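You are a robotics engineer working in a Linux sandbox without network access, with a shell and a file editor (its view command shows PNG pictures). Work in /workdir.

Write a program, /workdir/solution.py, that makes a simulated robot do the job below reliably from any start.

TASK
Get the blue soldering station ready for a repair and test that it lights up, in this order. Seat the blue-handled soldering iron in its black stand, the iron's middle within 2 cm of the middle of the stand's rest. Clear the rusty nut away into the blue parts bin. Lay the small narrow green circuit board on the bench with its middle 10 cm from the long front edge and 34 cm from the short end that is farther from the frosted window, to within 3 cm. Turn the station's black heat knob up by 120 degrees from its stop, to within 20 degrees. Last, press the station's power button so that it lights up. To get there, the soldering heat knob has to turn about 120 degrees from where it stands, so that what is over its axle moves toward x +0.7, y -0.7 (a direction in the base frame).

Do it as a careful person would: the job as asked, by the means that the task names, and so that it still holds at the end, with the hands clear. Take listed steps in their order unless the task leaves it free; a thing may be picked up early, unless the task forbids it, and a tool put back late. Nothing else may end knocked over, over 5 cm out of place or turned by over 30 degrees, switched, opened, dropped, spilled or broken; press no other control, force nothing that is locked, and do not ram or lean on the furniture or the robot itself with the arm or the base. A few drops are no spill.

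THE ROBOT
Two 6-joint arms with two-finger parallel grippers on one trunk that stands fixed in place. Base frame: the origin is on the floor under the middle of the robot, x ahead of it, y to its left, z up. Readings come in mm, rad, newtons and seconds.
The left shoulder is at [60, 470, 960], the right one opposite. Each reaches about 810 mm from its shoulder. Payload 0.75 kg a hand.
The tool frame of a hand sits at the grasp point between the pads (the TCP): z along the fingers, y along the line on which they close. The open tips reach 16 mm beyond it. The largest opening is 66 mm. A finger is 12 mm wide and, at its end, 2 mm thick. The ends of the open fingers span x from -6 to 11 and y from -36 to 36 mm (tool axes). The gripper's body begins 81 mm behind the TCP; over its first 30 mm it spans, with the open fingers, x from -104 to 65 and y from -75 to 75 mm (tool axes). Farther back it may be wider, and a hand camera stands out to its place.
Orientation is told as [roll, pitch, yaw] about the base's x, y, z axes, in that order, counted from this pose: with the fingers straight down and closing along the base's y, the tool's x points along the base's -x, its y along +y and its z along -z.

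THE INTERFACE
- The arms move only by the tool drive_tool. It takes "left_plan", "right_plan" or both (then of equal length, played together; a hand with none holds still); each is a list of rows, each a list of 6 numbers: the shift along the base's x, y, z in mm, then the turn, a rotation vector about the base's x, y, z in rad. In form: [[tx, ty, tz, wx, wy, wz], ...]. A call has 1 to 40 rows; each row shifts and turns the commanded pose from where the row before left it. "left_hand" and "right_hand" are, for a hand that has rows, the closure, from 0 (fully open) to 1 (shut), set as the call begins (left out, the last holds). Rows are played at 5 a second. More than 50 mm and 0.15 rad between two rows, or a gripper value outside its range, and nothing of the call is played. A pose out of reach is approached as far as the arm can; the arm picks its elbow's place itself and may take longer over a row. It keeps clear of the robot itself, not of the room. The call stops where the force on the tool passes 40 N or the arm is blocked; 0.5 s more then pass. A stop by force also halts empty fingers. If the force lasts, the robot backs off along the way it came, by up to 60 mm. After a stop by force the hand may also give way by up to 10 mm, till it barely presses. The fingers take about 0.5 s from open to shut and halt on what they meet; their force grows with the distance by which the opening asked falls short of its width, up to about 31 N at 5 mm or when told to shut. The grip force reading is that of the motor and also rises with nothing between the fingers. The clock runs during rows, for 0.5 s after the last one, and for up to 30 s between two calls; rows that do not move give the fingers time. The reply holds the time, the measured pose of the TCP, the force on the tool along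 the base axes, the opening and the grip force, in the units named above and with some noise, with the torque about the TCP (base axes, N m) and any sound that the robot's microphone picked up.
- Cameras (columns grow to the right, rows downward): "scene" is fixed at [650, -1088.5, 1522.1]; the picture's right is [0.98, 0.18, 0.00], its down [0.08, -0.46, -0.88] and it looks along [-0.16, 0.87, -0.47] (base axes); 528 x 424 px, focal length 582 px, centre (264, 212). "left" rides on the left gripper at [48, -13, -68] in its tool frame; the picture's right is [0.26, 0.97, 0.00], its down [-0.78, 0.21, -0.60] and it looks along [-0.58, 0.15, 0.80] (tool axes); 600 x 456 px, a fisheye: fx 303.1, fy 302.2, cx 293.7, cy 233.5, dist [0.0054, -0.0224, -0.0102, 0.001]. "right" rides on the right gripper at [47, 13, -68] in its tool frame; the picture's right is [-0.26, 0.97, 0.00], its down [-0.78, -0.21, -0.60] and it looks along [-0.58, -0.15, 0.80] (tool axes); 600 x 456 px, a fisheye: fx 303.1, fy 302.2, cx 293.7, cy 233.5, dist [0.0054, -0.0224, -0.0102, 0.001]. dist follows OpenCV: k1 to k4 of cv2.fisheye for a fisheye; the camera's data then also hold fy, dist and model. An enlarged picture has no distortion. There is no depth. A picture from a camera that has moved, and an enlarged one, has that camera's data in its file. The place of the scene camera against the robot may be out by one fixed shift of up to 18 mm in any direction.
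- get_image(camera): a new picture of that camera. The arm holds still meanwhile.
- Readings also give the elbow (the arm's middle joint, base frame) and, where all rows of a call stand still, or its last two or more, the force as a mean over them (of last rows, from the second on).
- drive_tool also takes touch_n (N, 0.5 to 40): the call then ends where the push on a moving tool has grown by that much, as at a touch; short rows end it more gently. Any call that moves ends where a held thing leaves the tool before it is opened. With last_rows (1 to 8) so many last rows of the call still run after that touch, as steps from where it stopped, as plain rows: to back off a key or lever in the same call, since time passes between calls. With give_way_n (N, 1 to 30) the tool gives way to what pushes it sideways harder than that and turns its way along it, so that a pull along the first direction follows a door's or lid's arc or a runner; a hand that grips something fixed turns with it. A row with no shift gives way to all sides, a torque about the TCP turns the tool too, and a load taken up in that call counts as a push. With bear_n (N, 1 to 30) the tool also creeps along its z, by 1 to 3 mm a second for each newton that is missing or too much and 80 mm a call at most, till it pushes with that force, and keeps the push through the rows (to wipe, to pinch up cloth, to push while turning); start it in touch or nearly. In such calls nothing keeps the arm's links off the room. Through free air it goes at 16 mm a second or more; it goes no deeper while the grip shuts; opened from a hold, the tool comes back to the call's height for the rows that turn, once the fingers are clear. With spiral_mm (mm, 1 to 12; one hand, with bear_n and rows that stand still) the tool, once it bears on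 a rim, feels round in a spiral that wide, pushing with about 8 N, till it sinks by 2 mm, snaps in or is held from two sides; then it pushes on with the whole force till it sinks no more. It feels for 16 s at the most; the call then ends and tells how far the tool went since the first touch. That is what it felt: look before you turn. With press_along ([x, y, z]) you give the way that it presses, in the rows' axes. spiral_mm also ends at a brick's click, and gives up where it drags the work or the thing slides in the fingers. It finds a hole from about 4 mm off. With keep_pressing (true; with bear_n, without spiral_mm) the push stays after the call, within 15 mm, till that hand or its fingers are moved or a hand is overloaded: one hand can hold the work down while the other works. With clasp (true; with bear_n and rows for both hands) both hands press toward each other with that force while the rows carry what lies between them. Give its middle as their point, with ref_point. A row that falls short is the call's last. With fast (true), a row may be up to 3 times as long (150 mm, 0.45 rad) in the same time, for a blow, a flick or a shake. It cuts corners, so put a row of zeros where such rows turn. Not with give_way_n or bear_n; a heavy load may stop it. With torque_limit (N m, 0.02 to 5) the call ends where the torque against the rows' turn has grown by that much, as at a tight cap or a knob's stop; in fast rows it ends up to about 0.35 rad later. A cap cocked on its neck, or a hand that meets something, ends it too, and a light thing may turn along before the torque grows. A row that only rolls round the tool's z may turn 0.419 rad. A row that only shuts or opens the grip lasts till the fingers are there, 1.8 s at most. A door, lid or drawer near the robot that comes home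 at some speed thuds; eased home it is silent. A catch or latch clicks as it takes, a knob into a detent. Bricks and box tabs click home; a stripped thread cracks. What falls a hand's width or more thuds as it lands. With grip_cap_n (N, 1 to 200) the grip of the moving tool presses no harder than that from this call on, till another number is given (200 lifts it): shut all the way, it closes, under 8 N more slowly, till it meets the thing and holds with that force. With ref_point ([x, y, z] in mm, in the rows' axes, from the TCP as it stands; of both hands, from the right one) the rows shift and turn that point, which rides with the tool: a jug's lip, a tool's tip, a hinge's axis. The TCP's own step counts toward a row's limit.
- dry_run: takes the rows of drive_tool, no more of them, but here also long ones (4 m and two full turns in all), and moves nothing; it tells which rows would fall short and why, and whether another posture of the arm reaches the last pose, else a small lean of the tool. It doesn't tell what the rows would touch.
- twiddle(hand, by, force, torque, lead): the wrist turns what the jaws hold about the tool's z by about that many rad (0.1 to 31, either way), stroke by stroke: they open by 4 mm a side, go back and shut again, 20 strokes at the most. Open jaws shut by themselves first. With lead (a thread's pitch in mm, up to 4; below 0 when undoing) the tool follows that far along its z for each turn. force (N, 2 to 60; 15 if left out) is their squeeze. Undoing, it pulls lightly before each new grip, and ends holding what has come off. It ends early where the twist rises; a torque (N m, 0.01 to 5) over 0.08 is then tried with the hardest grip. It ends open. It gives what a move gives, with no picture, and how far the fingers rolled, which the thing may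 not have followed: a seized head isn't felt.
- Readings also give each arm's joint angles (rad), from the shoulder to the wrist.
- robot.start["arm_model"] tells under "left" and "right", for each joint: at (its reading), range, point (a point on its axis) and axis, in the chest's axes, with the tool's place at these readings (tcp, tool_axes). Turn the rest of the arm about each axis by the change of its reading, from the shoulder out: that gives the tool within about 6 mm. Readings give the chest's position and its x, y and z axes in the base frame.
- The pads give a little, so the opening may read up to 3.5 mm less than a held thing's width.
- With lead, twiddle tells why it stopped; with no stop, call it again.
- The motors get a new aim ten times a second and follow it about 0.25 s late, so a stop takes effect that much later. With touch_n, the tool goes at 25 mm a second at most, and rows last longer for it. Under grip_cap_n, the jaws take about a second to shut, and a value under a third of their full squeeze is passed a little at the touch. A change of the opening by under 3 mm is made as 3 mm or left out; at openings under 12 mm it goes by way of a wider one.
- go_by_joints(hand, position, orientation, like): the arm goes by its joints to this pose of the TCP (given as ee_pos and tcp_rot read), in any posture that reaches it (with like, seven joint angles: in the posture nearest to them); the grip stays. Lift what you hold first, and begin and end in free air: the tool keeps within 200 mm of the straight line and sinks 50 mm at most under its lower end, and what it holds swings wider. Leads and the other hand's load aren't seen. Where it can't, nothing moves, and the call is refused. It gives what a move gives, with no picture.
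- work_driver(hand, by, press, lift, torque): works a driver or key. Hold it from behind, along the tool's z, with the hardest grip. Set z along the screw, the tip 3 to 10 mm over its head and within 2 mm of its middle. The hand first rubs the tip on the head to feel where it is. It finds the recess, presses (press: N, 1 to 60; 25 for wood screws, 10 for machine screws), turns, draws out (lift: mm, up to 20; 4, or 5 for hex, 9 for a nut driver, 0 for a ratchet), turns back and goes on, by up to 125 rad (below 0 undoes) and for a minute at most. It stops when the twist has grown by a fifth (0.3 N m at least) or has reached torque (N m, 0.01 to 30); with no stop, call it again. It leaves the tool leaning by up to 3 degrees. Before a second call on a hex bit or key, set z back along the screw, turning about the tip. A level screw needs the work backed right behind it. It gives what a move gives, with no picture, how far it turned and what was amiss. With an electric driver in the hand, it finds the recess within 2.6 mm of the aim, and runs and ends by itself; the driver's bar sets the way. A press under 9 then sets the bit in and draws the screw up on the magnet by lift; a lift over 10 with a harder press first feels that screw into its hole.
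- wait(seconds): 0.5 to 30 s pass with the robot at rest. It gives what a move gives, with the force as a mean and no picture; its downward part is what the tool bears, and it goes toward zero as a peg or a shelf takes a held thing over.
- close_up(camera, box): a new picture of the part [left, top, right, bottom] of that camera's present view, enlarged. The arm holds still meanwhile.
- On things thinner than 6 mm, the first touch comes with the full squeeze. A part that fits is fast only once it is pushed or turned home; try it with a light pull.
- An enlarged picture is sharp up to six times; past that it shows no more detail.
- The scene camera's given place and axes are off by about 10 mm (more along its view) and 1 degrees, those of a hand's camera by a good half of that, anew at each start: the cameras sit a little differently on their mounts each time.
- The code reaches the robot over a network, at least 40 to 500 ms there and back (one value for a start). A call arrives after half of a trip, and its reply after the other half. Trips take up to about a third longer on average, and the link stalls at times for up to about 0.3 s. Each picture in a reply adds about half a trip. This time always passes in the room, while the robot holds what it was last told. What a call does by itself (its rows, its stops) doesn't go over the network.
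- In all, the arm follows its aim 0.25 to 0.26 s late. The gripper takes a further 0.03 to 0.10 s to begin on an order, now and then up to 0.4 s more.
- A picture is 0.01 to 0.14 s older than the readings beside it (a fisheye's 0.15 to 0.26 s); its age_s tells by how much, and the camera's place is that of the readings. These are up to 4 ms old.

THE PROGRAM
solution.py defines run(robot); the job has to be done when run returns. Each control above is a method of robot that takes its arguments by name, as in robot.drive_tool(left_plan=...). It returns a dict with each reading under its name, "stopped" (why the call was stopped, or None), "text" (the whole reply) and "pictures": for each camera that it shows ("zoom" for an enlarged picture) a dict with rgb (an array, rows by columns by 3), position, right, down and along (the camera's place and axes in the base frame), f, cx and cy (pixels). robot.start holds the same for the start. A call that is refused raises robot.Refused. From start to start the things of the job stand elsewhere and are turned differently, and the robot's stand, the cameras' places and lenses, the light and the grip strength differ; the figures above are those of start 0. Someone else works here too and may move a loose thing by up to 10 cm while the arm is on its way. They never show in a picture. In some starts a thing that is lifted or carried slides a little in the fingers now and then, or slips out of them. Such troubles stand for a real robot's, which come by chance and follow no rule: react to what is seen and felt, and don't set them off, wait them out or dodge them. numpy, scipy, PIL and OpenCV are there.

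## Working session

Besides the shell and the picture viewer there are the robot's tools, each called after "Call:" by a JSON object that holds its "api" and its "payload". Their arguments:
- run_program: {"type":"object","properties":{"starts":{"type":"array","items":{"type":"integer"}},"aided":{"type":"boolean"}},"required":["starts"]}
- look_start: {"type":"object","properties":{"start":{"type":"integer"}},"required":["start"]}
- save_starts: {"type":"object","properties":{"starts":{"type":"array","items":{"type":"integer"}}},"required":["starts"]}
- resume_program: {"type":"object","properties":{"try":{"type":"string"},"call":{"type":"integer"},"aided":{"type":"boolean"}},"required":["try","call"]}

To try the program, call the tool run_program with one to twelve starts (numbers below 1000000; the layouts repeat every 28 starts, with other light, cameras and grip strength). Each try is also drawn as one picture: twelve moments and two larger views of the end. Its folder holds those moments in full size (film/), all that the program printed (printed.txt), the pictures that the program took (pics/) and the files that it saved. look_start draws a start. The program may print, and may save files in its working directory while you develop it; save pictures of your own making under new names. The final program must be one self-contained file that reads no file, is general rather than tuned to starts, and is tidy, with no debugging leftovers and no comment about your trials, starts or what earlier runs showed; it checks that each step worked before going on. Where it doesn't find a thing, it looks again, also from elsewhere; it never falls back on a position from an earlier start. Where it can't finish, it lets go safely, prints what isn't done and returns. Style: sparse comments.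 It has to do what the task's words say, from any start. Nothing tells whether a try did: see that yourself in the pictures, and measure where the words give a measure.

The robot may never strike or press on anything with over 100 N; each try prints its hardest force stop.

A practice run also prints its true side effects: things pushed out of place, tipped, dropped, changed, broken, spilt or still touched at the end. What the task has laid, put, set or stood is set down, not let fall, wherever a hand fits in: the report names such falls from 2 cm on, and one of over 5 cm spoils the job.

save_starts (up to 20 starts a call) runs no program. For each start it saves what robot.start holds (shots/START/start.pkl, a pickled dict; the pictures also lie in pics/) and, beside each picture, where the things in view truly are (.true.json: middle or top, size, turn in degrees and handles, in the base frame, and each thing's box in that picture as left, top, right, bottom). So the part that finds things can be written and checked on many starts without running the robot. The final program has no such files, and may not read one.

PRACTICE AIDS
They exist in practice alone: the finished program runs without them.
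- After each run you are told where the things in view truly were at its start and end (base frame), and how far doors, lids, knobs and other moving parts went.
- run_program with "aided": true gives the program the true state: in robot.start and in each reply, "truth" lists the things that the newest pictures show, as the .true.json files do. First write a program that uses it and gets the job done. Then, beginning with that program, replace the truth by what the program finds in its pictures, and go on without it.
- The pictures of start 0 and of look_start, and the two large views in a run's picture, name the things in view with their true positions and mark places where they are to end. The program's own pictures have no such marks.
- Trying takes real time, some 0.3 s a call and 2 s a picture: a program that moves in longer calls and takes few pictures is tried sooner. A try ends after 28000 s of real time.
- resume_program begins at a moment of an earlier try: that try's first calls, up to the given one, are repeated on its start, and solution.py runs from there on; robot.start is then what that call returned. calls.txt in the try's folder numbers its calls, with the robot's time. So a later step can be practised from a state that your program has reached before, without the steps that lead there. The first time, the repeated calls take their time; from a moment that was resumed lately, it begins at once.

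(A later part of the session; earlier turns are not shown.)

```bash
cd /workdir; cat src/c_things.py
```

```text
# ---------------------------------------------------------------- finding things

def colours(view):
    red, blue, light = view.red, view.blue, view.light
    bluish = (blue - red > np.where(light < -1, 0.75, 0.52)) & (blue > 0.22) & (light > -2)
    grey = (np.abs(red + 0.1) < 0.2) & (np.abs(blue - 0.18) < 0.27) & ~view.wood & ~bluish
    brown = (red > 0.08) & (blue < 0.2) & (light < -0.55) & (light > -2)
    ground = cv2.morphologyEx(light, cv2.MORPH_OPEN, np.ones((9, 9)))
    return {"glint": grey & (light > ground + 0.4) & (ground < -0.8), "wood": view.wood, "green": (red < -0.3) & (blue < 0.12), "brown": brown,
            "steel": bluish & (blue < 0.26 - 0.7 * red), "navy": bluish & (blue >= 0.26 - 0.7 * red),
            "dark": (grey & (light < -0.6) | (light <= -2)) & ~brown, "pale": grey & (light >= -0.6)}


def box(x, y, z):
    return np.array(list(itertools.product(x, y, z)), float)


def rod(sections, n=12):
    """A round body along x, from (x, radius) pairs."""
    angles = np.arange(n) * 2 * np.pi / n
    return np.array([(x, r * np.cos(a), r * np.sin(a)) for x, r in sections for a in angles])


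def mirrored(corners):
    return [np.array(corners, float) * [1, s, 1] for s in (-1, 1)]


class Shape:
    """Convex parts, each with a score for every colour that may show where it appears."""

    def __init__(self, height, footprint, turns, solids, *layers, sides=1):
        self.height, self.footprint, self.turns, self.sides = height, np.array(footprint, float), turns, sides
        self.solids = np.array(solids, float)
        self.scores = [scores for scores, _ in layers]
        self.parts = [(k + 1, part) for k, (_, parts) in enumerate(layers) for part in parts]
        self.corners = np.concatenate([part for _, part in self.parts])
        self.radius = np.linalg.norm(self.corners, axis=1).max()
        self.bounds = self.corners.min(0), self.corners.max(0)


FOREIGN = {"wood": -1, "pale": -1, "green": -1, "brown": -1, "steel": -1, "navy": -1}
V_PLATES = [[(x + t, y, z) for t in (-2, 2) for y, z in ((0, -22), (22, -22), (22, 17), (0, -4))] for x in (-29, 26)]

IRON = Shape(11, (-101, 15, 10), 2, [[(-101, -11, -11), (15, 11, 11)], [(15, -4, -4), (103, 4, 4)]],
             ({**FOREIGN, "steel": 1, "navy": 0, "pale": -0.3},
              [rod([(-101, 5), (-89, 10), (5, 10)]), rod([(5, 10), (11, 11.5), (15, 11.5)])]),
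             ({"dark": 1.5, "wood": -1, "steel": -1}, [rod([(-114, 2.5), (-103, 2.5)], 6)]))
STAND = Shape(31, (-46, 104, 35), 2,
              [[(-46, -35, -31), (104, 35, -21)], [(-31, -22, -21), (-27, 22, 18)], [(24, -22, -21), (28, 22, 18)]],
              ({**FOREIGN, "dark": 1, "glint": -2, "steel": 0, "brown": 0}, [box((-46, 104), (-35, 35), (-31, -21))]),
              ({**FOREIGN, "dark": 1, "glint": 8, "wood": -2.5, "pale": -0.3, "steel": 0, "brown": 0}, [half for plate in V_PLATES for half in mirrored(plate)]))
NUT = Shape(6, (-11, 11, 11), 1, [[(-11, -11, -6), (11, 11, 6)]],
            ({**FOREIGN, "brown": 1, "dark": 0.2}, [rod([(-6, 12), (6, 12)], 6)[:, [1, 2, 0]]]), sides=6)
BOARD = Shape(3.5, (-42, 42, 10), 1, [[(-42.5, -10, -3.5), (42.5, 10, 3.5)]],
              ({**FOREIGN, "green": 1, "pale": 0.3}, [box((-42.5, 42.5), (-10, 10), (1.5, 3.5))]), sides=2)
BIN = Shape(62, (-117, 117, 75), 2,
            [[(-117, -75, -62), (117, 75, -59)], [(-117, -75, -62), (117, -68, 63)], [(-117, 68, -62), (117, 75, 63)],
             [(-117, -75, -62), (-110, 75, 63)], [(110, -75, -62), (117, 75, 63)]],
            ({**FOREIGN, "navy": 1, "steel": 0.2, "pale": -0.15, "dark": 0.2},
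             [box((-113, 113), (-71, 71), (-62, 0)), box((-116, -112), (-75, 75), (0, 63)),
              *mirrored([(x, y, z) for y in (70, 75) for x, z in ((-113, 0), (113, 0), (116, 63), (-116, 63))])]))
STATION = Shape(26, (0, 150, 65), 4, [[(0, -65, -26), (150, 65, 69)], [(-15, -37, -11), (0, -15, 11)]],
                ({**FOREIGN, "steel": 1, "navy": 0, "pale": -0.3}, [box((0, 150), (-65, 65), (-26, 69))]),
                ({**FOREIGN, "pale": 1, "dark": -0.3, "steel": -0.3}, [box((0, 0), (-63, 63), (-24, 67))]),
                ({"dark": 2, "pale": -2, "wood": -2}, [rod([(-15, 10.5), (0, 11)]) + [0, -26, 0], rod([(-2, 8), (0, 8)]) + [0, 34, 0],
                                                      box((0, 0), (-13, 45), (27, 47))]))


class Thing:
    def __init__(self, shape, p, R, score=0.0, quality=0.0, seen=0.0):
        self.shape, self.p, self.R = shape, np.asarray(p, float), R
        self.score, self.quality, self.seen = score, quality, seen

    def world(self, X):
        return self.p + np.asarray(X) @ self.R.T

    def held_by(self, p, R):
        return Thing(self.shape, p + R @ self.p, R @ self.R)


def evidence(view, scores):
    return (sum(view.colours[name] * np.float32(score) for name, score in scores.items()) * view.seen).astype(np.float32)


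class Cutout:
    """A view's evidence for a shape, redrawn without distortion around the place where it is expected."""

    def __init__(self, view, shape, centre, size=160):
        distance = np.linalg.norm(centre - view.p)
        z = (centre - view.p) / distance
        x = unit(np.cross(view.R[:, 1], z))
        reach = np.tan(min(np.arcsin(min((1.1 * shape.radius + 15) / distance, 1)), 1.1))
        self.p, self.R, self.f, self.size = view.p, np.c_[x, np.cross(z, x), z], size / 2 / reach, size
        self.weight = (distance / self.f) ** 2 * 200 / max(distance, 120)
        grid = (np.arange(size) - size / 2) / self.f
        px = view.pixel(view.p + np.dstack(np.meshgrid(grid, grid, [1.0])) @ self.R.T).astype(np.float32)
        layers = [evidence(view, scores) for scores in shape.scores] + [view.seen.astype(np.float32)]
        *self.layers, self.seen = [cv2.remap(layer, px, None, cv2.INTER_LINEAR) for layer in layers]

    def draw(self, shape, p, R):
        label = np.zeros((self.size, self.size), np.uint8)
        for layer, part in shape.parts:
            X = (part @ R.T + p - self.p) @ self.R
            px = X[:, :2] / np.maximum(X[:, 2:], 10) * self.f + self.size / 2
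            cv2.fillConvexPoly(label, cv2.convexHull((px * 16).astype(np.int32)), layer, shift=4)
        return label

    def score(self, shape, p, R):
        label = self.draw(shape, p, R)
        return self.weight * sum(layer[label == k + 1].sum() for k, layer in enumerate(self.layers))


def fit(guess, views, moves=None, first_step=8.0):
    """Shift and turn a thing till its outline fits the views. Each move is a shift and a turn, for about 1 mm."""
    shape = guess.shape
    if moves is None:
        moves = [[*guess.R[:, 0], 0, 0, 0], [*guess.R[:, 1], 0, 0, 0], [0, 0, 0, 0, 0, 1.5 / shape.radius]]
    moves = np.array(moves, float)
    cutouts = [Cutout(view, shape, guess.p) for view in views]
    cutouts = [c for c in cutouts if c.seen[c.draw(shape, guess.p, guess.R) > 0].any()]

    def pose(x):
        return guess.p + x @ moves[:, :3], Rotation.from_rotvec(x @ moves[:, 3:]).as_matrix() @ guess.R

    def score(x):
        return sum(c.score(shape, *pose(x)) for c in cutouts)

    x, step = np.zeros(len(moves)), first_step
    best, ways = score(x), [np.array(w) for w in itertools.product((-1, 0, 1), repeat=len(moves)) if 0 < np.abs(w).sum() < 3]
    for _ in range(40):
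        before = best
        for way in ways:
            value = score(x + step * way)
            if value > best:
                best, x = value, x + step * way
        step /= 1 if best > before else 2
        if step < 0.4:
            break
    shown = [(c, c.seen[c.draw(shape, *pose(x)) > 0]) for c in cutouts]
    area = sum(c.weight * seen.sum() for c, seen in shown)
    return Thing(shape, *pose(x), best, best / (area + 1e-6), max([seen.mean() for _, seen in shown if seen.size], default=0))


def fit_seated(stand, views):
    """The best fit of the iron with its handle in one of the stand's Vs, either way round, nose down or tail down."""
    fits = []
    for flip, (ahead, dip) in itertools.product((0, np.pi), ((40, 0.1), (22, -0.3))):
        lying = stand.R @ rz(flip)
        R = lying @ ry(dip)
        lever = ahead * R[:, 0]
        moves = [[*R[:, 0], 0, 0, 0]] + [[*np.cross(axis, lever) / 50, *axis / 50] for axis in (R[:, 1], UP)]
        fits.append(fit(Thing(IRON, stand.p + lying @ [-28, 0, 9] + lever, R), views, moves, 4.0))
    return max(fits, key=lambda thing: thing.score)


def plan_grid(cell, height):
    axes = [MAP_ORIGIN[i] + np.arange(0, MAP_SIZE[i], cell) for i in (0, 1)]
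    return np.dstack(np.meshgrid(*axes, [height]))


def search(shape, views, allowed, height, tries=3):
    """The best fit among the places where the plan view at that height resembles the shape's footprint."""
    cell = 2 if shape.radius < 120 else 4
    X = plan_grid(cell, TOP + height)
    votes = sum(view.sample(evidence(view, shape.scores[0]), X) for view in views)
    plan = (votes / (0.3 + sum(view.sample(view.seen, X) * 1.0 for view in views))).astype(np.float32)
    back, front, side = shape.footprint
    middle, length = (front + back) / 2, (front - back) / 2
    span = np.arange(-(n := int(np.hypot(length, side) + 14) // cell), n + 1) * cell
    yaws, maps = np.arange(0, np.pi, np.pi / 24 if length > 2 * 11 else np.pi), []
    for yaw in yaws:
        local = np.abs(np.dstack(np.meshgrid(span, span)) @ rz(yaw)[:2, :2]) - [length, side]
        inner, ring = local.max(2) <= 0, (local.max(2) > 3) & (local.max(2) < 13)
        maps.append(cv2.filter2D(plan + 1, -1, inner / inner.sum() - 0.8 * ring / ring.sum()))
    strength, found = np.max(maps, 0) * allowed(X), []
    for _ in range(tries):
        at = np.unravel_index(strength.argmax(), strength.shape)
        if strength[at] < 0.3:
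            break
        yaw = yaws[np.argmax([m[at] for m in maps])]
        turned = [rz(yaw + 2 * np.pi * k / shape.turns) for k in range(shape.turns)] + [rz(yaw + np.pi / 6)] * (len(yaws) == 1)
        fits = [fit(Thing(shape, [*(X[at] - R[:, 0] * middle)[:2], TOP + shape.height], R), views) for R in turned]
        best = max(fits, key=lambda thing: thing.score)
        best.strength = strength[at]
        found.append((best.quality + strength[at], best))
        if found[-1][0] > 1.9:
            break
        strength[np.linalg.norm(X - X[at], axis=2) < length + 10] = 0
    return max(found, key=lambda pair: pair[0], default=(0, None))[1]


def find_bench(views, station):
    """The corner nearest to the robot, and axes along the long front edge, into the depth and up."""
    X = plan_grid(2, TOP)
    wood = np.sum([view.sample(morph(view.wood & view.seen, cv2.MORPH_OPEN, 5), X) for view in views], 0)
    floor = np.sum([view.sample(morph(view.colours["pale"] & view.seen, cv2.MORPH_OPEN, 5), X) for view in views], 0)
    # The bench's side and its shelf are of wood too, but where they show, some other view sees the floor.
    rim = X[morph((wood > 0) & (floor == 0), cv2.MORPH_OPEN, 9) & morph(floor > 0, cv2.MORPH_DILATE, 7)]
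    core = X[morph(wood - 2 * floor >= 3, cv2.MORPH_OPEN, 21)]

    def edge(normal):
        count, bins = np.histogram(rim @ normal, np.percentile(core @ normal, 3) + np.arange(-200, 30, 1.0))
        count = np.convolve(count, np.ones(7), "same")
        return count.max(), bins[count.argmax()] - 1

    if len(core):
        R = max((rz(np.radians(a) - np.pi / 2) @ station.R for a in np.arange(-15, 15, 0.25)),
                key=lambda R: edge(R[:, 0])[0] + edge(R[:, 1])[0])
        (end, u), (front, v) = edge(R[:, 0]), edge(R[:, 1])
        if end > 40 and front > 100:
            return R @ [u, v, TOP], R
    return None


def hidden_by(thing, eye, X):
    """Whether the thing's bounding box lies between the eye and the points X."""
    start, way = (eye - thing.p) @ thing.R, (X - eye) @ thing.R + 1e-9
    ends = np.stack([(bound - start) / way for bound in thing.shape.bounds])
    near, far = ends.min(0).max(-1), ends.max(0).min(-1)
    return (near < far) & (near < 1)


def distance_to(thing, X, solids=None):
    """Signed distance from the thing's solid boxes, or from the given ones."""
    local = (X - thing.p) @ thing.R
    out = []
    for low, high in thing.shape.solids if solids is None else solids:
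        beyond = np.maximum(low - local, local - high)
        out.append(np.linalg.norm(np.maximum(beyond, 0), axis=-1) + np.minimum(beyond.max(-1), 0))
    return np.min(out, 0)


def outline(view, things):
    mask = np.zeros(view.seen.shape, np.uint8)
    for thing in things:
        for _, part in thing.shape.parts:
            px = view.pixel(thing.world(wire(part)))
            if np.abs(px).max() < 1200:
                cv2.fillConvexPoly(mask, cv2.convexHull(px.astype(np.int32)), 1)
    return mask > 0


def without(view, things):
    """The view with these things blanked out."""
    view = copy.copy(view)
    view.seen = view.seen & ~(morph(outline(view, things), cv2.MORPH_DILATE, 13) & ~view.wood)
    return view


def trace_lead(views, corner, axes, things):
    """Points that look like a thin dark line from several places, and like nothing else from any."""
    grid = np.stack(np.meshgrid(np.arange(-40, 420, 4.0), np.arange(-100, 420, 4.0), np.arange(2, 165, 4.0)), -1)
    X = (corner + grid.reshape(-1, 3) @ axes.T).astype(np.float32)
    masks = []
    for view in views:
        dark = view.colours["dark"] & view.seen
        closed = cv2.morphologyEx(np.where(view.seen, view.light, -3).astype(np.float32), cv2.MORPH_CLOSE, np.ones((19, 19)))
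        thin = dark & (view.light < closed - 0.45) & ~outline(view, [t for t in things if t.shape in (STAND, NUT, STATION)])
        clear = view.seen & ~morph(dark, cv2.MORPH_DILATE, 7)
        X = X[~view.sample(clear & view.wood, X)]
        masks.append((morph(thin, cv2.MORPH_DILATE, 5), clear))
    votes, sight = np.zeros(len(X)), np.zeros(X.shape)
    for view, (thin, clear) in zip(views, masks):
        shown = ~np.any([hidden_by(thing, view.p, X) for thing in things], 0)
        hit = view.sample(thin, X)
        votes += hit - 100.0 * (view.sample(clear, X) & shown)
        sight += hit[:, None] * (X - view.p) / np.linalg.norm(X - view.p, axis=1, keepdims=True)
    keep = (votes >= 2) & (np.linalg.norm(sight, axis=1) < 0.985 * votes)
    X = X[keep & (np.min([distance_to(thing, X) for thing in things], 0) > 5)]
    if not len(X):
        return X
    _, label = connected_components(cKDTree(X).sparse_distance_matrix(cKDTree(X), 11), directed=False)
    long = [k for k in np.unique(label) if np.linalg.norm(np.ptp(X[label == k], axis=0)) > 45]
    return X[np.isin(label, long)]
```

```bash
cd /workdir; cat src/d_arm.py src/e_cell.py
```

```text
# ---------------------------------------------------------------- arms

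LOWER, UPPER_LIMIT = np.array([-2.5, -1.5, 0.33, -2.6, 0.25, -2.9]), np.array([2.5, 1.19, 2.7, 2.6, 2.16, 2.9])
OPEN = 66.0


def eased(n):
    t = np.arange(1, n + 1) / n
    return 0.4 * t + 0.6 * t * t * (3 - 2 * t)


def span(first, second):
    """Distance and angle between two poses."""
    return np.linalg.norm(first[0] - second[0]), np.linalg.norm(rotvec(first[1] @ second[1].T))


class Arm:
    """Moves to true poses: it allows for the joints' offsets, found by the camera, and for their friction."""

    def __init__(self, robot, side):
        self.robot, self.side = robot, side
        self.camera = Camera(robot.start["pictures"][side], read_pose(side, robot.start))
        self.note(robot.start)
        self.aim, self.adrift, self.closure = self.read, True, 0.0
        self.offset, self.doubt, self.checked_at = np.zeros(6), offset_doubt(side, self.read, 0.06, 8), self.read
        self.load = None

    def note(self, reply):
        self.read = ik(self.side, *read_pose(self.side, reply))
        self.gap, self.squeeze = reply[self.side + "_finger_gap"], reply[self.side + "_finger_force"]

    @property
    def q(self):
        return self.read + self.offset

    @property
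    def pose(self):
        return fk(self.side, self.q)

    def solve(self, p, R):
        q = ik(self.side, np.asarray(p, float), R)
        return q if q is not None and (q - self.offset > LOWER).all() and (q - self.offset < UPPER_LIMIT).all() else None

    def slack(self, q):
        """By how much each joint stays above its command when it last moved up, and when it last moved down."""
        lever = sum(np.hypot(*(p - SHOULDER[self.side])[:2]) for p in chain(self.side, q)[:3]) / 300
        return np.array([[-2.6, 3.5 * lever - 9.4, 2, -2, -2, -3], [2.6, 8.6 * lever + 10.6, 14, 2, 4, 3]]) / 1000

    def drive(self, aims, **options):
        """Command these joint angles in turn. Returns why the arm stopped short, or None."""
        poses = [fk(self.side, self.aim)]
        for start, end in zip([self.aim, *aims], aims):
            shift, angle = span(fk(self.side, start), fk(self.side, end))
            poses += [fk(self.side, q) for q in np.linspace(start, end, 2 + int(max(shift / 45, angle / 0.13)))[1:]]
        poses += [poses[-1]] * 2
        rows = [[*map(float, b[0] - a[0]), *map(float, rotvec(b[1] @ a[1].T))] for a, b in zip(poses, poses[1:])]
        for k in range(0, len(rows), 40):
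            reply = self.robot.drive_tool(**{self.side + "_plan": rows[k:k + 40], self.side + "_hand": self.closure}, **options)
            self.note(reply)
            if reply["stopped"] or "out of reach" in reply["text"]:
                self.aim, self.adrift = self.read, True
                return reply["stopped"] or "out of reach"
        self.aim = aims[-1]
        return None

    def follow(self, path, within=np.inf, tries=4, **options):
        """Go through these true joint angles, and correct till the TCP is within that many mm of the last."""
        path, stops, bias = np.array(path), 0, np.zeros(6)
        while tries:
            q, lag, aims = self.read, self.read - self.aim, []
            for target in path - self.offset:
                limits = self.slack(target) + bias
                lag, q = np.clip(lag - 8 * (target - q), *limits), target
                aims.append(target - lag)
            stopped = self.drive(aims, **options)
            if stopped:
                # Friction alone can read as too much force, so such a stop earns a few more tries.
                stops += 1
                if stops > 4 or "passed its limit" not in stopped:
                    return stopped
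                path, within = path[np.linalg.norm(path - self.q, axis=1).argmin():], min(within, 4)
                continue
            pinned, error = np.isclose(lag, limits).any(0), span(self.pose, fk(self.side, path[-1]))[0]
            if self.adrift:
                # After a stop the command is not known; the way the arm comes to rest tells it.
                self.aim, self.adrift = self.aim + pinned * (self.read - q), error > 3 or not pinned[1]
            else:
                bias = bias + 0.7 * pinned * (self.read - q)
            if error < within:
                break
            path, tries = path[-1:], tries - 1
        return None

    def glide(self, start, end, step=25):
        shift, angle = span(fk(self.side, start), fk(self.side, end))
        n = 1 + int(1.3 * max(shift / step, angle / 0.1, np.abs(end - start).max() / 0.13))
        return list(start + eased(n)[:, None] * (end - start))

    def line(self, start, end, step=8):
        """Joint angles along the straight way between two poses, or None if some are out of reach."""
        shift, angle = span(start, end)
        swing = rotvec(end[1] @ start[1].T)
        path = [self.solve(start[0] + t * (end[0] - start[0]), Rotation.from_rotvec(t * swing).as_matrix() @ start[1])
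                for t in eased(1 + int(max(shift / step, angle / 0.06)))]
        return None if any(q is None for q in path) else path

    def jump(self, p, R):
        angles = Rotation.from_matrix(R @ DOWN).as_euler("xyz")
        self.robot.go_by_joints(hand=self.side, position=[*map(float, p)], orientation=[*map(float, angles)])
        self.note(self.robot.wait(seconds=0.5))
        self.aim, self.adrift = ik(self.side, np.asarray(p, float), R), False

    def set_gap(self, gap):
        self.closure = float(np.clip(1 - gap / OPEN, 0, 1))
        self.drive([self.aim] * 3)

    def snap(self):
        return self.robot.get_image(camera=self.side)["pictures"][self.side]["rgb"], self.read, self.gap

    def view(self, shot):
        return View(self.side, self.camera, *shot, self.offset)


def padded(low, high, radius):
    """Balls that fill a box: centres and radii."""
    axes = []
    for a, b in zip(low, high):
        inset = min(radius, (b - a) / 2)
        axes.append(np.linspace(a + inset, b - inset, 1 + int(np.ceil((b - a - 2 * inset) / (1.3 * radius + 2)))))
    return np.array([(*centre, radius) for centre in itertools.product(*axes)])


@functools.lru_cache(maxsize=None)
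def hand_balls(side, gap):
    y = 13 if side == "right" else -13
    balls = [padded((-23, -75, -96), (31, 75, -70), 11), [(54, y, -78, 13), (38, y, -85, 12)],
             padded((-112, -24, -135), (-64, 24, -93), 14), padded((-64, -24, -135), (22, 24, -98), 17),
             [(0, 0, z, 32) for z in (-150, -175, -200)]]
    for z in (15, 12, 8, 3, -3, -10, -18, -27, -37, -48, -60):
        x0, x1, y0, y1 = (np.interp(-z, -FINGER[:, 0], column) for column in FINGER.T[1:])
        slab = padded((x0, y0 + gap / 2, z), (x1, y1 + gap / 2, z), min((y1 - y0) / 2, 7))
        balls += [slab, slab * [1, -1, 1, 1]]
    return np.concatenate(balls)


# ---------------------------------------------------------------- the workplace

NAMES = {IRON: "iron", STAND: "stand", NUT: "nut", BOARD: "circuit board", BIN: "bin", STATION: "station"}
# The height at which a thing is sought in the plan view, and the least quality of a fit that counts.
SOUGHT = {IRON: (11, 0.4), STAND: (8, 0.6), NUT: (6, 0.35), BOARD: (7, 0.5), BIN: (50, 0.55), STATION: (95, 0.5)}
MISLEADING = {IRON: (STATION, BIN), STAND: (IRON,)}


class Way:
    """A pose of the hand, the opening for it, and the offset from which it is approached in a straight line."""

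    def __init__(self, cost, p, R, gap, back, swing=(0, 0, 0)):
        self.cost, self.p, self.R, self.gap, self.back, self.swing = cost, p, R, gap, back, np.array(swing, float)

    def at(self, share):
        return self.p + share * self.back, Rotation.from_rotvec(share * self.swing).as_matrix() @ self.R

    def follow(self, old, new):
        """Keep the pose relative to a thing that turns out to stand elsewhere."""
        alike = [new.R @ rz(2 * np.pi * k / new.shape.sides) @ old.R.T for k in range(new.shape.sides)]
        swing = max(alike, key=np.trace)
        self.p, self.R = new.p + swing @ (self.p - old.p), swing @ self.R

    def allow_for(self, old, new):
        """Keep the load's pose although it turns out to lie differently in the hand."""
        goal = old.held_by(self.p, self.R)
        self.R = goal.R @ new.R.T
        self.p = goal.p - self.R @ new.p


def strain(q):
    return 15 * max(0, 0.85 - q[2]) + 20 * max(0, q[4] - 2.05) + 10 * max(0, 0.5 - q[4])


class Workplace:
    """What is known of the bench, and how the arms get about on it."""

    def __init__(self, robot):
        self.robot = robot
        self.left, self.right = Arm(robot, "left"), Arm(robot, "right")
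        self.things, self.views, self.lead = {}, [], None
        self.corner = self.axes = self.grain = None

    def spot(self, along, deep, high=0.0):
        return self.corner + self.axes @ [along, deep, high]

    def heading(self, degrees):
        """A direction counted from the bench's front edge."""
        return bearing(self.axes[:, 0]) + np.radians(degrees)

    def vantage(self, arm, point, heading, height=180):
        """The most upright hand that looks at this point of the bench from that height."""
        point = np.array([*point[:2], TOP])
        outward = unit((point - SHOULDER[arm.side]) * [1, 1, 0])
        for bend, swing, tilt in itertools.product((0.75, 0.45), (0, 0.4, -0.4), degrees(0, 48, 3)):
            R = turn(np.cross(outward, UP), tilt) @ hand_rot(heading + swing)
            q = arm.solve(point - R @ [-20, 0, height / np.cos(tilt)], R)
            if q is not None and q[2] > bend and q[4] < 2.1 and (arm.load is None or abs(q[5] - arm.q[5]) < 2):
                return q
        raise Trouble("a place to look from is out of reach")

    def survey(self):
        arm = self.right
        arm.jump(np.array([350, -200, 1170.0]), hand_rot(np.pi / 4))
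        shots = [arm.snap()]
        for swing in (0, -0.3, 0.3):
            if swing:
                arm.follow(arm.glide(arm.q, shots[0][1] + [0, 0, 0, 0, 0, 2 * swing]))
                shots.append(arm.snap())
            arm.camera.learn_tint([shot[0] for shot in shots])
            station = search(STATION, [arm.view(shot) for shot in shots], lambda X: True, SOUGHT[STATION][0])
            if station and station.quality > SOUGHT[STATION][1]:
                break
        else:
            raise Trouble("the station is not in sight")
        facing = bearing(station.R[:, 0])
        for out, aside, high, swing in ((235, -60, 195, 0), (130, 30, 180, 0), (240, 150, 190, 0), (170, 235, 180, 0.25)):
            arm.follow(arm.glide(arm.q, self.vantage(arm, station.world([-out, aside, 0]), facing + swing, high)))
            shots.append(arm.snap())
        self.calibrate(arm, shots)
        self.views = [arm.view(shot) for shot in shots]
        n = len(shots)
        shared = np.kron(np.ones((n, n)), offset_doubt(arm.side, arm.read, 0.05, 3))
        doubt, agreed = align(self.views, shared + np.eye(6 * n) * 0.004**2, (25, 8, 4))
        if agreed < 0.4:
            raise Trouble("the pictures of the bench do not agree")
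        arm.offset, arm.doubt, arm.checked_at = self.views[-1].offset, np.eye(6) * 0.003**2, arm.read
        self.grain = merge_grain(self.views)
        self.things[STATION] = fit(station, self.views)
        bench = find_bench(self.views, self.things[STATION])
        if bench is None:
            raise Trouble("the bench's edges are not in sight")
        self.corner, self.axes = bench
        for shape in (BIN, STAND, IRON, NUT, BOARD):
            self.find(shape, self.views)
        self.trace()

    def calibrate(self, arm, shots):
        images = [shot[0] for shot in shots]
        arm.camera.learn_tint(images)
        if not arm.camera.calibrate(images, np.mean([shot[2] for shot in shots])):
            raise Trouble(f"the {arm.side} camera does not see its fingers clearly")

    def locate(self, arm, view):
        moved = np.linalg.norm(view.q - arm.checked_at)
        doubt = arm.doubt + offset_doubt(arm.side, view.q, 0.003 + 0.012 * moved, 0.7 + 2.5 * moved)
        known = np.trace(arm.doubt) < 0.04**2
        for reaches in [(10, 4)] * int(known) + [(45, 12, 4)]:
            view.place(arm.offset)
            new_doubt, agreed = align([view], doubt, reaches, self.grain)
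            if agreed > 0.4:
                arm.offset, arm.doubt, arm.checked_at = view.offset, new_doubt, view.q
                return True
        view.place(arm.offset)
        return False

    def look(self, arm):
        view = arm.view(arm.snap())
        self.locate(arm, view)
        if arm.load is not None:
            self.check_load(arm, view)
            view = without(view, [arm.load.held_by(*arm.pose)])
        self.views.append(view)
        return view

    def check_load(self, arm, view):
        """See how far the load has slid or swung between the pads; one picture does not tell how deep it lies."""
        (p, R), shape = arm.pose, arm.load.shape
        guess = arm.load.held_by(p, R)
        moves = [[*R[:, 0], 0, 0, 0], [*np.cross(R[:, 1], guess.p - p) / 50, *R[:, 1] / 50]]
        thing, still = (fit(guess, [self.apart(view, shape)], moves[:1 if shape is NUT else 2], step) for step in (4.0, 0.0))
        if thing.quality > SOUGHT[shape][1] and thing.seen > 0.3 and thing.score > 1.04 * still.score:
            arm.load = Thing(shape, (thing.p - p) @ R, R.T @ thing.R, quality=thing.quality)

    def apart(self, view, shape):
        """The view without the things that could pass for this one, or that lie on it."""
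        return without(view, [self.things[other] for other in MISLEADING.get(shape, ()) if other in self.things])

    def find(self, shape, views, reach=160):
        """Update a thing that stands on the bench, within reach of its last place, from these views; whether it was seen."""
        height, least = SOUGHT[shape]
        old, deepest = self.things.get(shape), 520 if shape is BIN else 380
        views = [self.apart(view, shape) for view in views]
        others = [self.things[other] for other in (STATION, BIN) if other in self.things and other is not shape]

        def allowed(X):
            at = (X - self.corner) @ self.axes
            inside = (at[..., 0] > -10) & (at[..., 0] < 600) & (at[..., 1] > -10) & (at[..., 1] < deepest)
            near = np.any([np.linalg.norm(X - view.p, axis=-1) < 330 + 2 * shape.radius for view in views], 0)
            if old:
                near &= np.linalg.norm((X - old.p)[..., :2], axis=-1) < reach
            return inside & near & ~np.any([np.all([hidden_by(t, view.p, X) for view in views], 0) for t in others], 0)

        if shape is IRON and old and STAND in self.things and np.linalg.norm(old.p - self.things[STAND].p) < 90:
            thing = fit_seated(self.things[STAND], views)
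            if thing.quality > 0.6 and thing.seen > 0.3:
                self.things[IRON] = thing
                return True
        if old:
            old = Thing(shape, [*old.p[:2], TOP + shape.height], rz(bearing(old.R[:, 0])))
        thing = fit(old, views) if old else None
        found = [thing] if old and thing.seen > (0.12 if np.linalg.norm(thing.p - old.p) < 8 else 0.5) else []
        if not found or thing.quality < least + 0.15 or np.linalg.norm(thing.p - old.p) > 8:
            thing = search(shape, views, allowed, height)
            found += [thing] if thing and thing.seen > 0.5 and allowed(thing.p) else []
        found = [thing for thing in found if thing.quality > least]
        if found:
            self.things[shape] = max(found, key=lambda thing: thing.score)
        return bool(found)

    def hunt(self, arm, shape):
        """Look for a thing from more and more places."""
        views, facing = [], bearing(-arm.pose[1][:, 0]) if arm.load else self.heading(90 if arm is self.right else 0)
        places = [self.things[shape].p + rz(facing) @ [0, s * (45 + shape.radius / 2), 0] for s in (-1, 1) if shape in self.things]
        places += [self.spot(*place) for place in ((100, 60), (100, 190), (300, 50), (280, 190), (450, 120))[:5 if arm is self.right else 2]]
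        for place, swing in zip(places, itertools.cycle((0.2, -0.2))):
            self.travel(arm, self.vantage(arm, place, facing + swing))
            views.append(self.look(arm))
            if self.find(shape, views[-2:], 160 if len(views) < 3 else np.inf):
                return
        raise Trouble(f"the {NAMES[shape]} is not in sight")

    def trace(self):
        points = trace_lead(self.views[-7:], self.corner, self.axes, list(self.things.values()))
        self.lead = cKDTree(points) if len(points) else None

    def balls(self, arm, path, gap):
        balls = hand_balls(arm.side, round(gap))
        if arm.load is not None:
            held = np.concatenate([padded(low, high, min(high - low) / 2) for low, high in arm.load.shape.solids])
            balls = np.concatenate([balls, np.c_[arm.load.world(held[:, :3]), held[:, 3]]])
        links = [chain(arm.side, q) for q in path]
        X = np.array([np.concatenate([p + balls[:, :3] @ R.T, np.linspace(wrist, elbow, 7)]) for elbow, wrist, p, R in links])
        return X, np.r_[balls[:, 3], [35] * 7], len(hand_balls(arm.side, round(gap)))

    def clearance(self, arm, path, gap, skip=(), rests_on=(), floor=None):
        """For each pose, the least distance to solid things, and that to the lead."""
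        X, radius, own = self.balls(arm, path, gap)
        height = X[..., 2] - radius - TOP
        bulky = radius > 7.5
        bulky[own:-7] = False
        solid = height[:, bulky].min(1)
        far_end = np.maximum(490 - (X - self.corner) @ self.axes[:, 0] - radius, height - 50)
        solid = np.minimum(solid, far_end[:, bulky].min(1))
        for shape, thing in self.things.items():
            if shape not in skip and (arm.load is None or shape is not arm.load.shape):
                distance = distance_to(thing, X, shape.solids[int(shape is floor):]) - radius
                solid = np.minimum(solid, (distance[:, :own] if shape in rests_on else distance).min(1))
        lead = np.full(len(X), 30.0)
        if self.lead is not None:
            lead = np.minimum(lead, (self.lead.query(X[:, :own], distance_upper_bound=65)[0] - radius[:own]).min(1))
        return solid, lead

    def crowding(self, arm, path, gap, **contacts):
        solid, lead = (distance.min() for distance in self.clearance(arm, path, gap, **contacts))
        return max(0, 14 - solid) ** 2 / 10 + 40 * (solid < 0) + min(15, max(0, 9 - lead))

    def best_way(self, arm, ways, **contacts):
        """The cheapest of the ways, counting in the arm's strain and what the hand would come near."""
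        ranked, best = [], None
        for way in ways:
            q = arm.solve(way.p, way.R)
            if q is not None:
                way.cost += strain(q)
                ranked.append((way, q))
        for way, q in sorted(ranked, key=lambda pair: pair[0].cost):
            if best and way.cost >= best.cost:
                break
            path = [arm.solve(*way.at(share)) for share in np.linspace(0, 1, 2 + int(np.linalg.norm(way.back) / 13))]
            if any(q is None for q in path) or best and way.cost + self.crowding(arm, [q], way.gap, **contacts) >= best.cost:
                continue
            way.cost += max(self.crowding(arm, path, way.gap, **contacts), self.crowding(arm, [q], min(way.gap, 20), **contacts))
            best = way if not best or way.cost < best.cost else best
        return best

    def travel(self, arm, goal, within=np.inf):
        """Go to these joint angles, swinging up from the shoulder no higher than the way requires."""

        def raised(q, level):
            for _ in range(3):
                X, radius, _ = self.balls(arm, [q], arm.gap)
                lack = TOP + level - (X[0, :, 2] - radius).min()
                q = q - [0, max(lack, 0) / np.hypot(*(X[0, 0] - SHOULDER[arm.side])[:2]), 0, 0, 0, 0]
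            return q

        for _ in range(3):
            start, routes = arm.q, []
            for level in (12, 35, 60, 85, 110, 140, 170, 200):
                middle = [raised(q, level) for q in [start] + arm.glide(start, goal)]
                path = arm.glide(start, middle[0], 15) + middle + arm.glide(middle[-1], goal, 15)
                solid, lead = self.clearance(arm, path, arm.gap)
                lack = max(0, min(16, solid[0] - 1, solid[-1] - 1) - solid.min()) * 3
                lack += max(0, min(12, lead[0] - 1, lead[-1] - 1) - lead.min())
                routes.append((lack + level / 100, path))
                if lack == 0:
                    break
            stopped = arm.follow(min(routes, key=lambda route: route[0])[1], within)
            if not stopped or self.lost(arm):
                return
        raise Trouble(f"the {arm.side} arm is held up: {stopped}")

    def lost(self, arm):
        return arm.load is not None and (arm.gap < 6 and arm.load.shape is not STAND or arm.squeeze < 5)

    def straight(self, arm, *poses, step=8, **options):
        path, start = [], arm.pose
        for pose in poses:
            path += arm.line(start, pose, step) or arm.glide(path[-1] if path else arm.q, ik(arm.side, *pose), step)
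            start = pose
        return arm.follow(path, **options)
```

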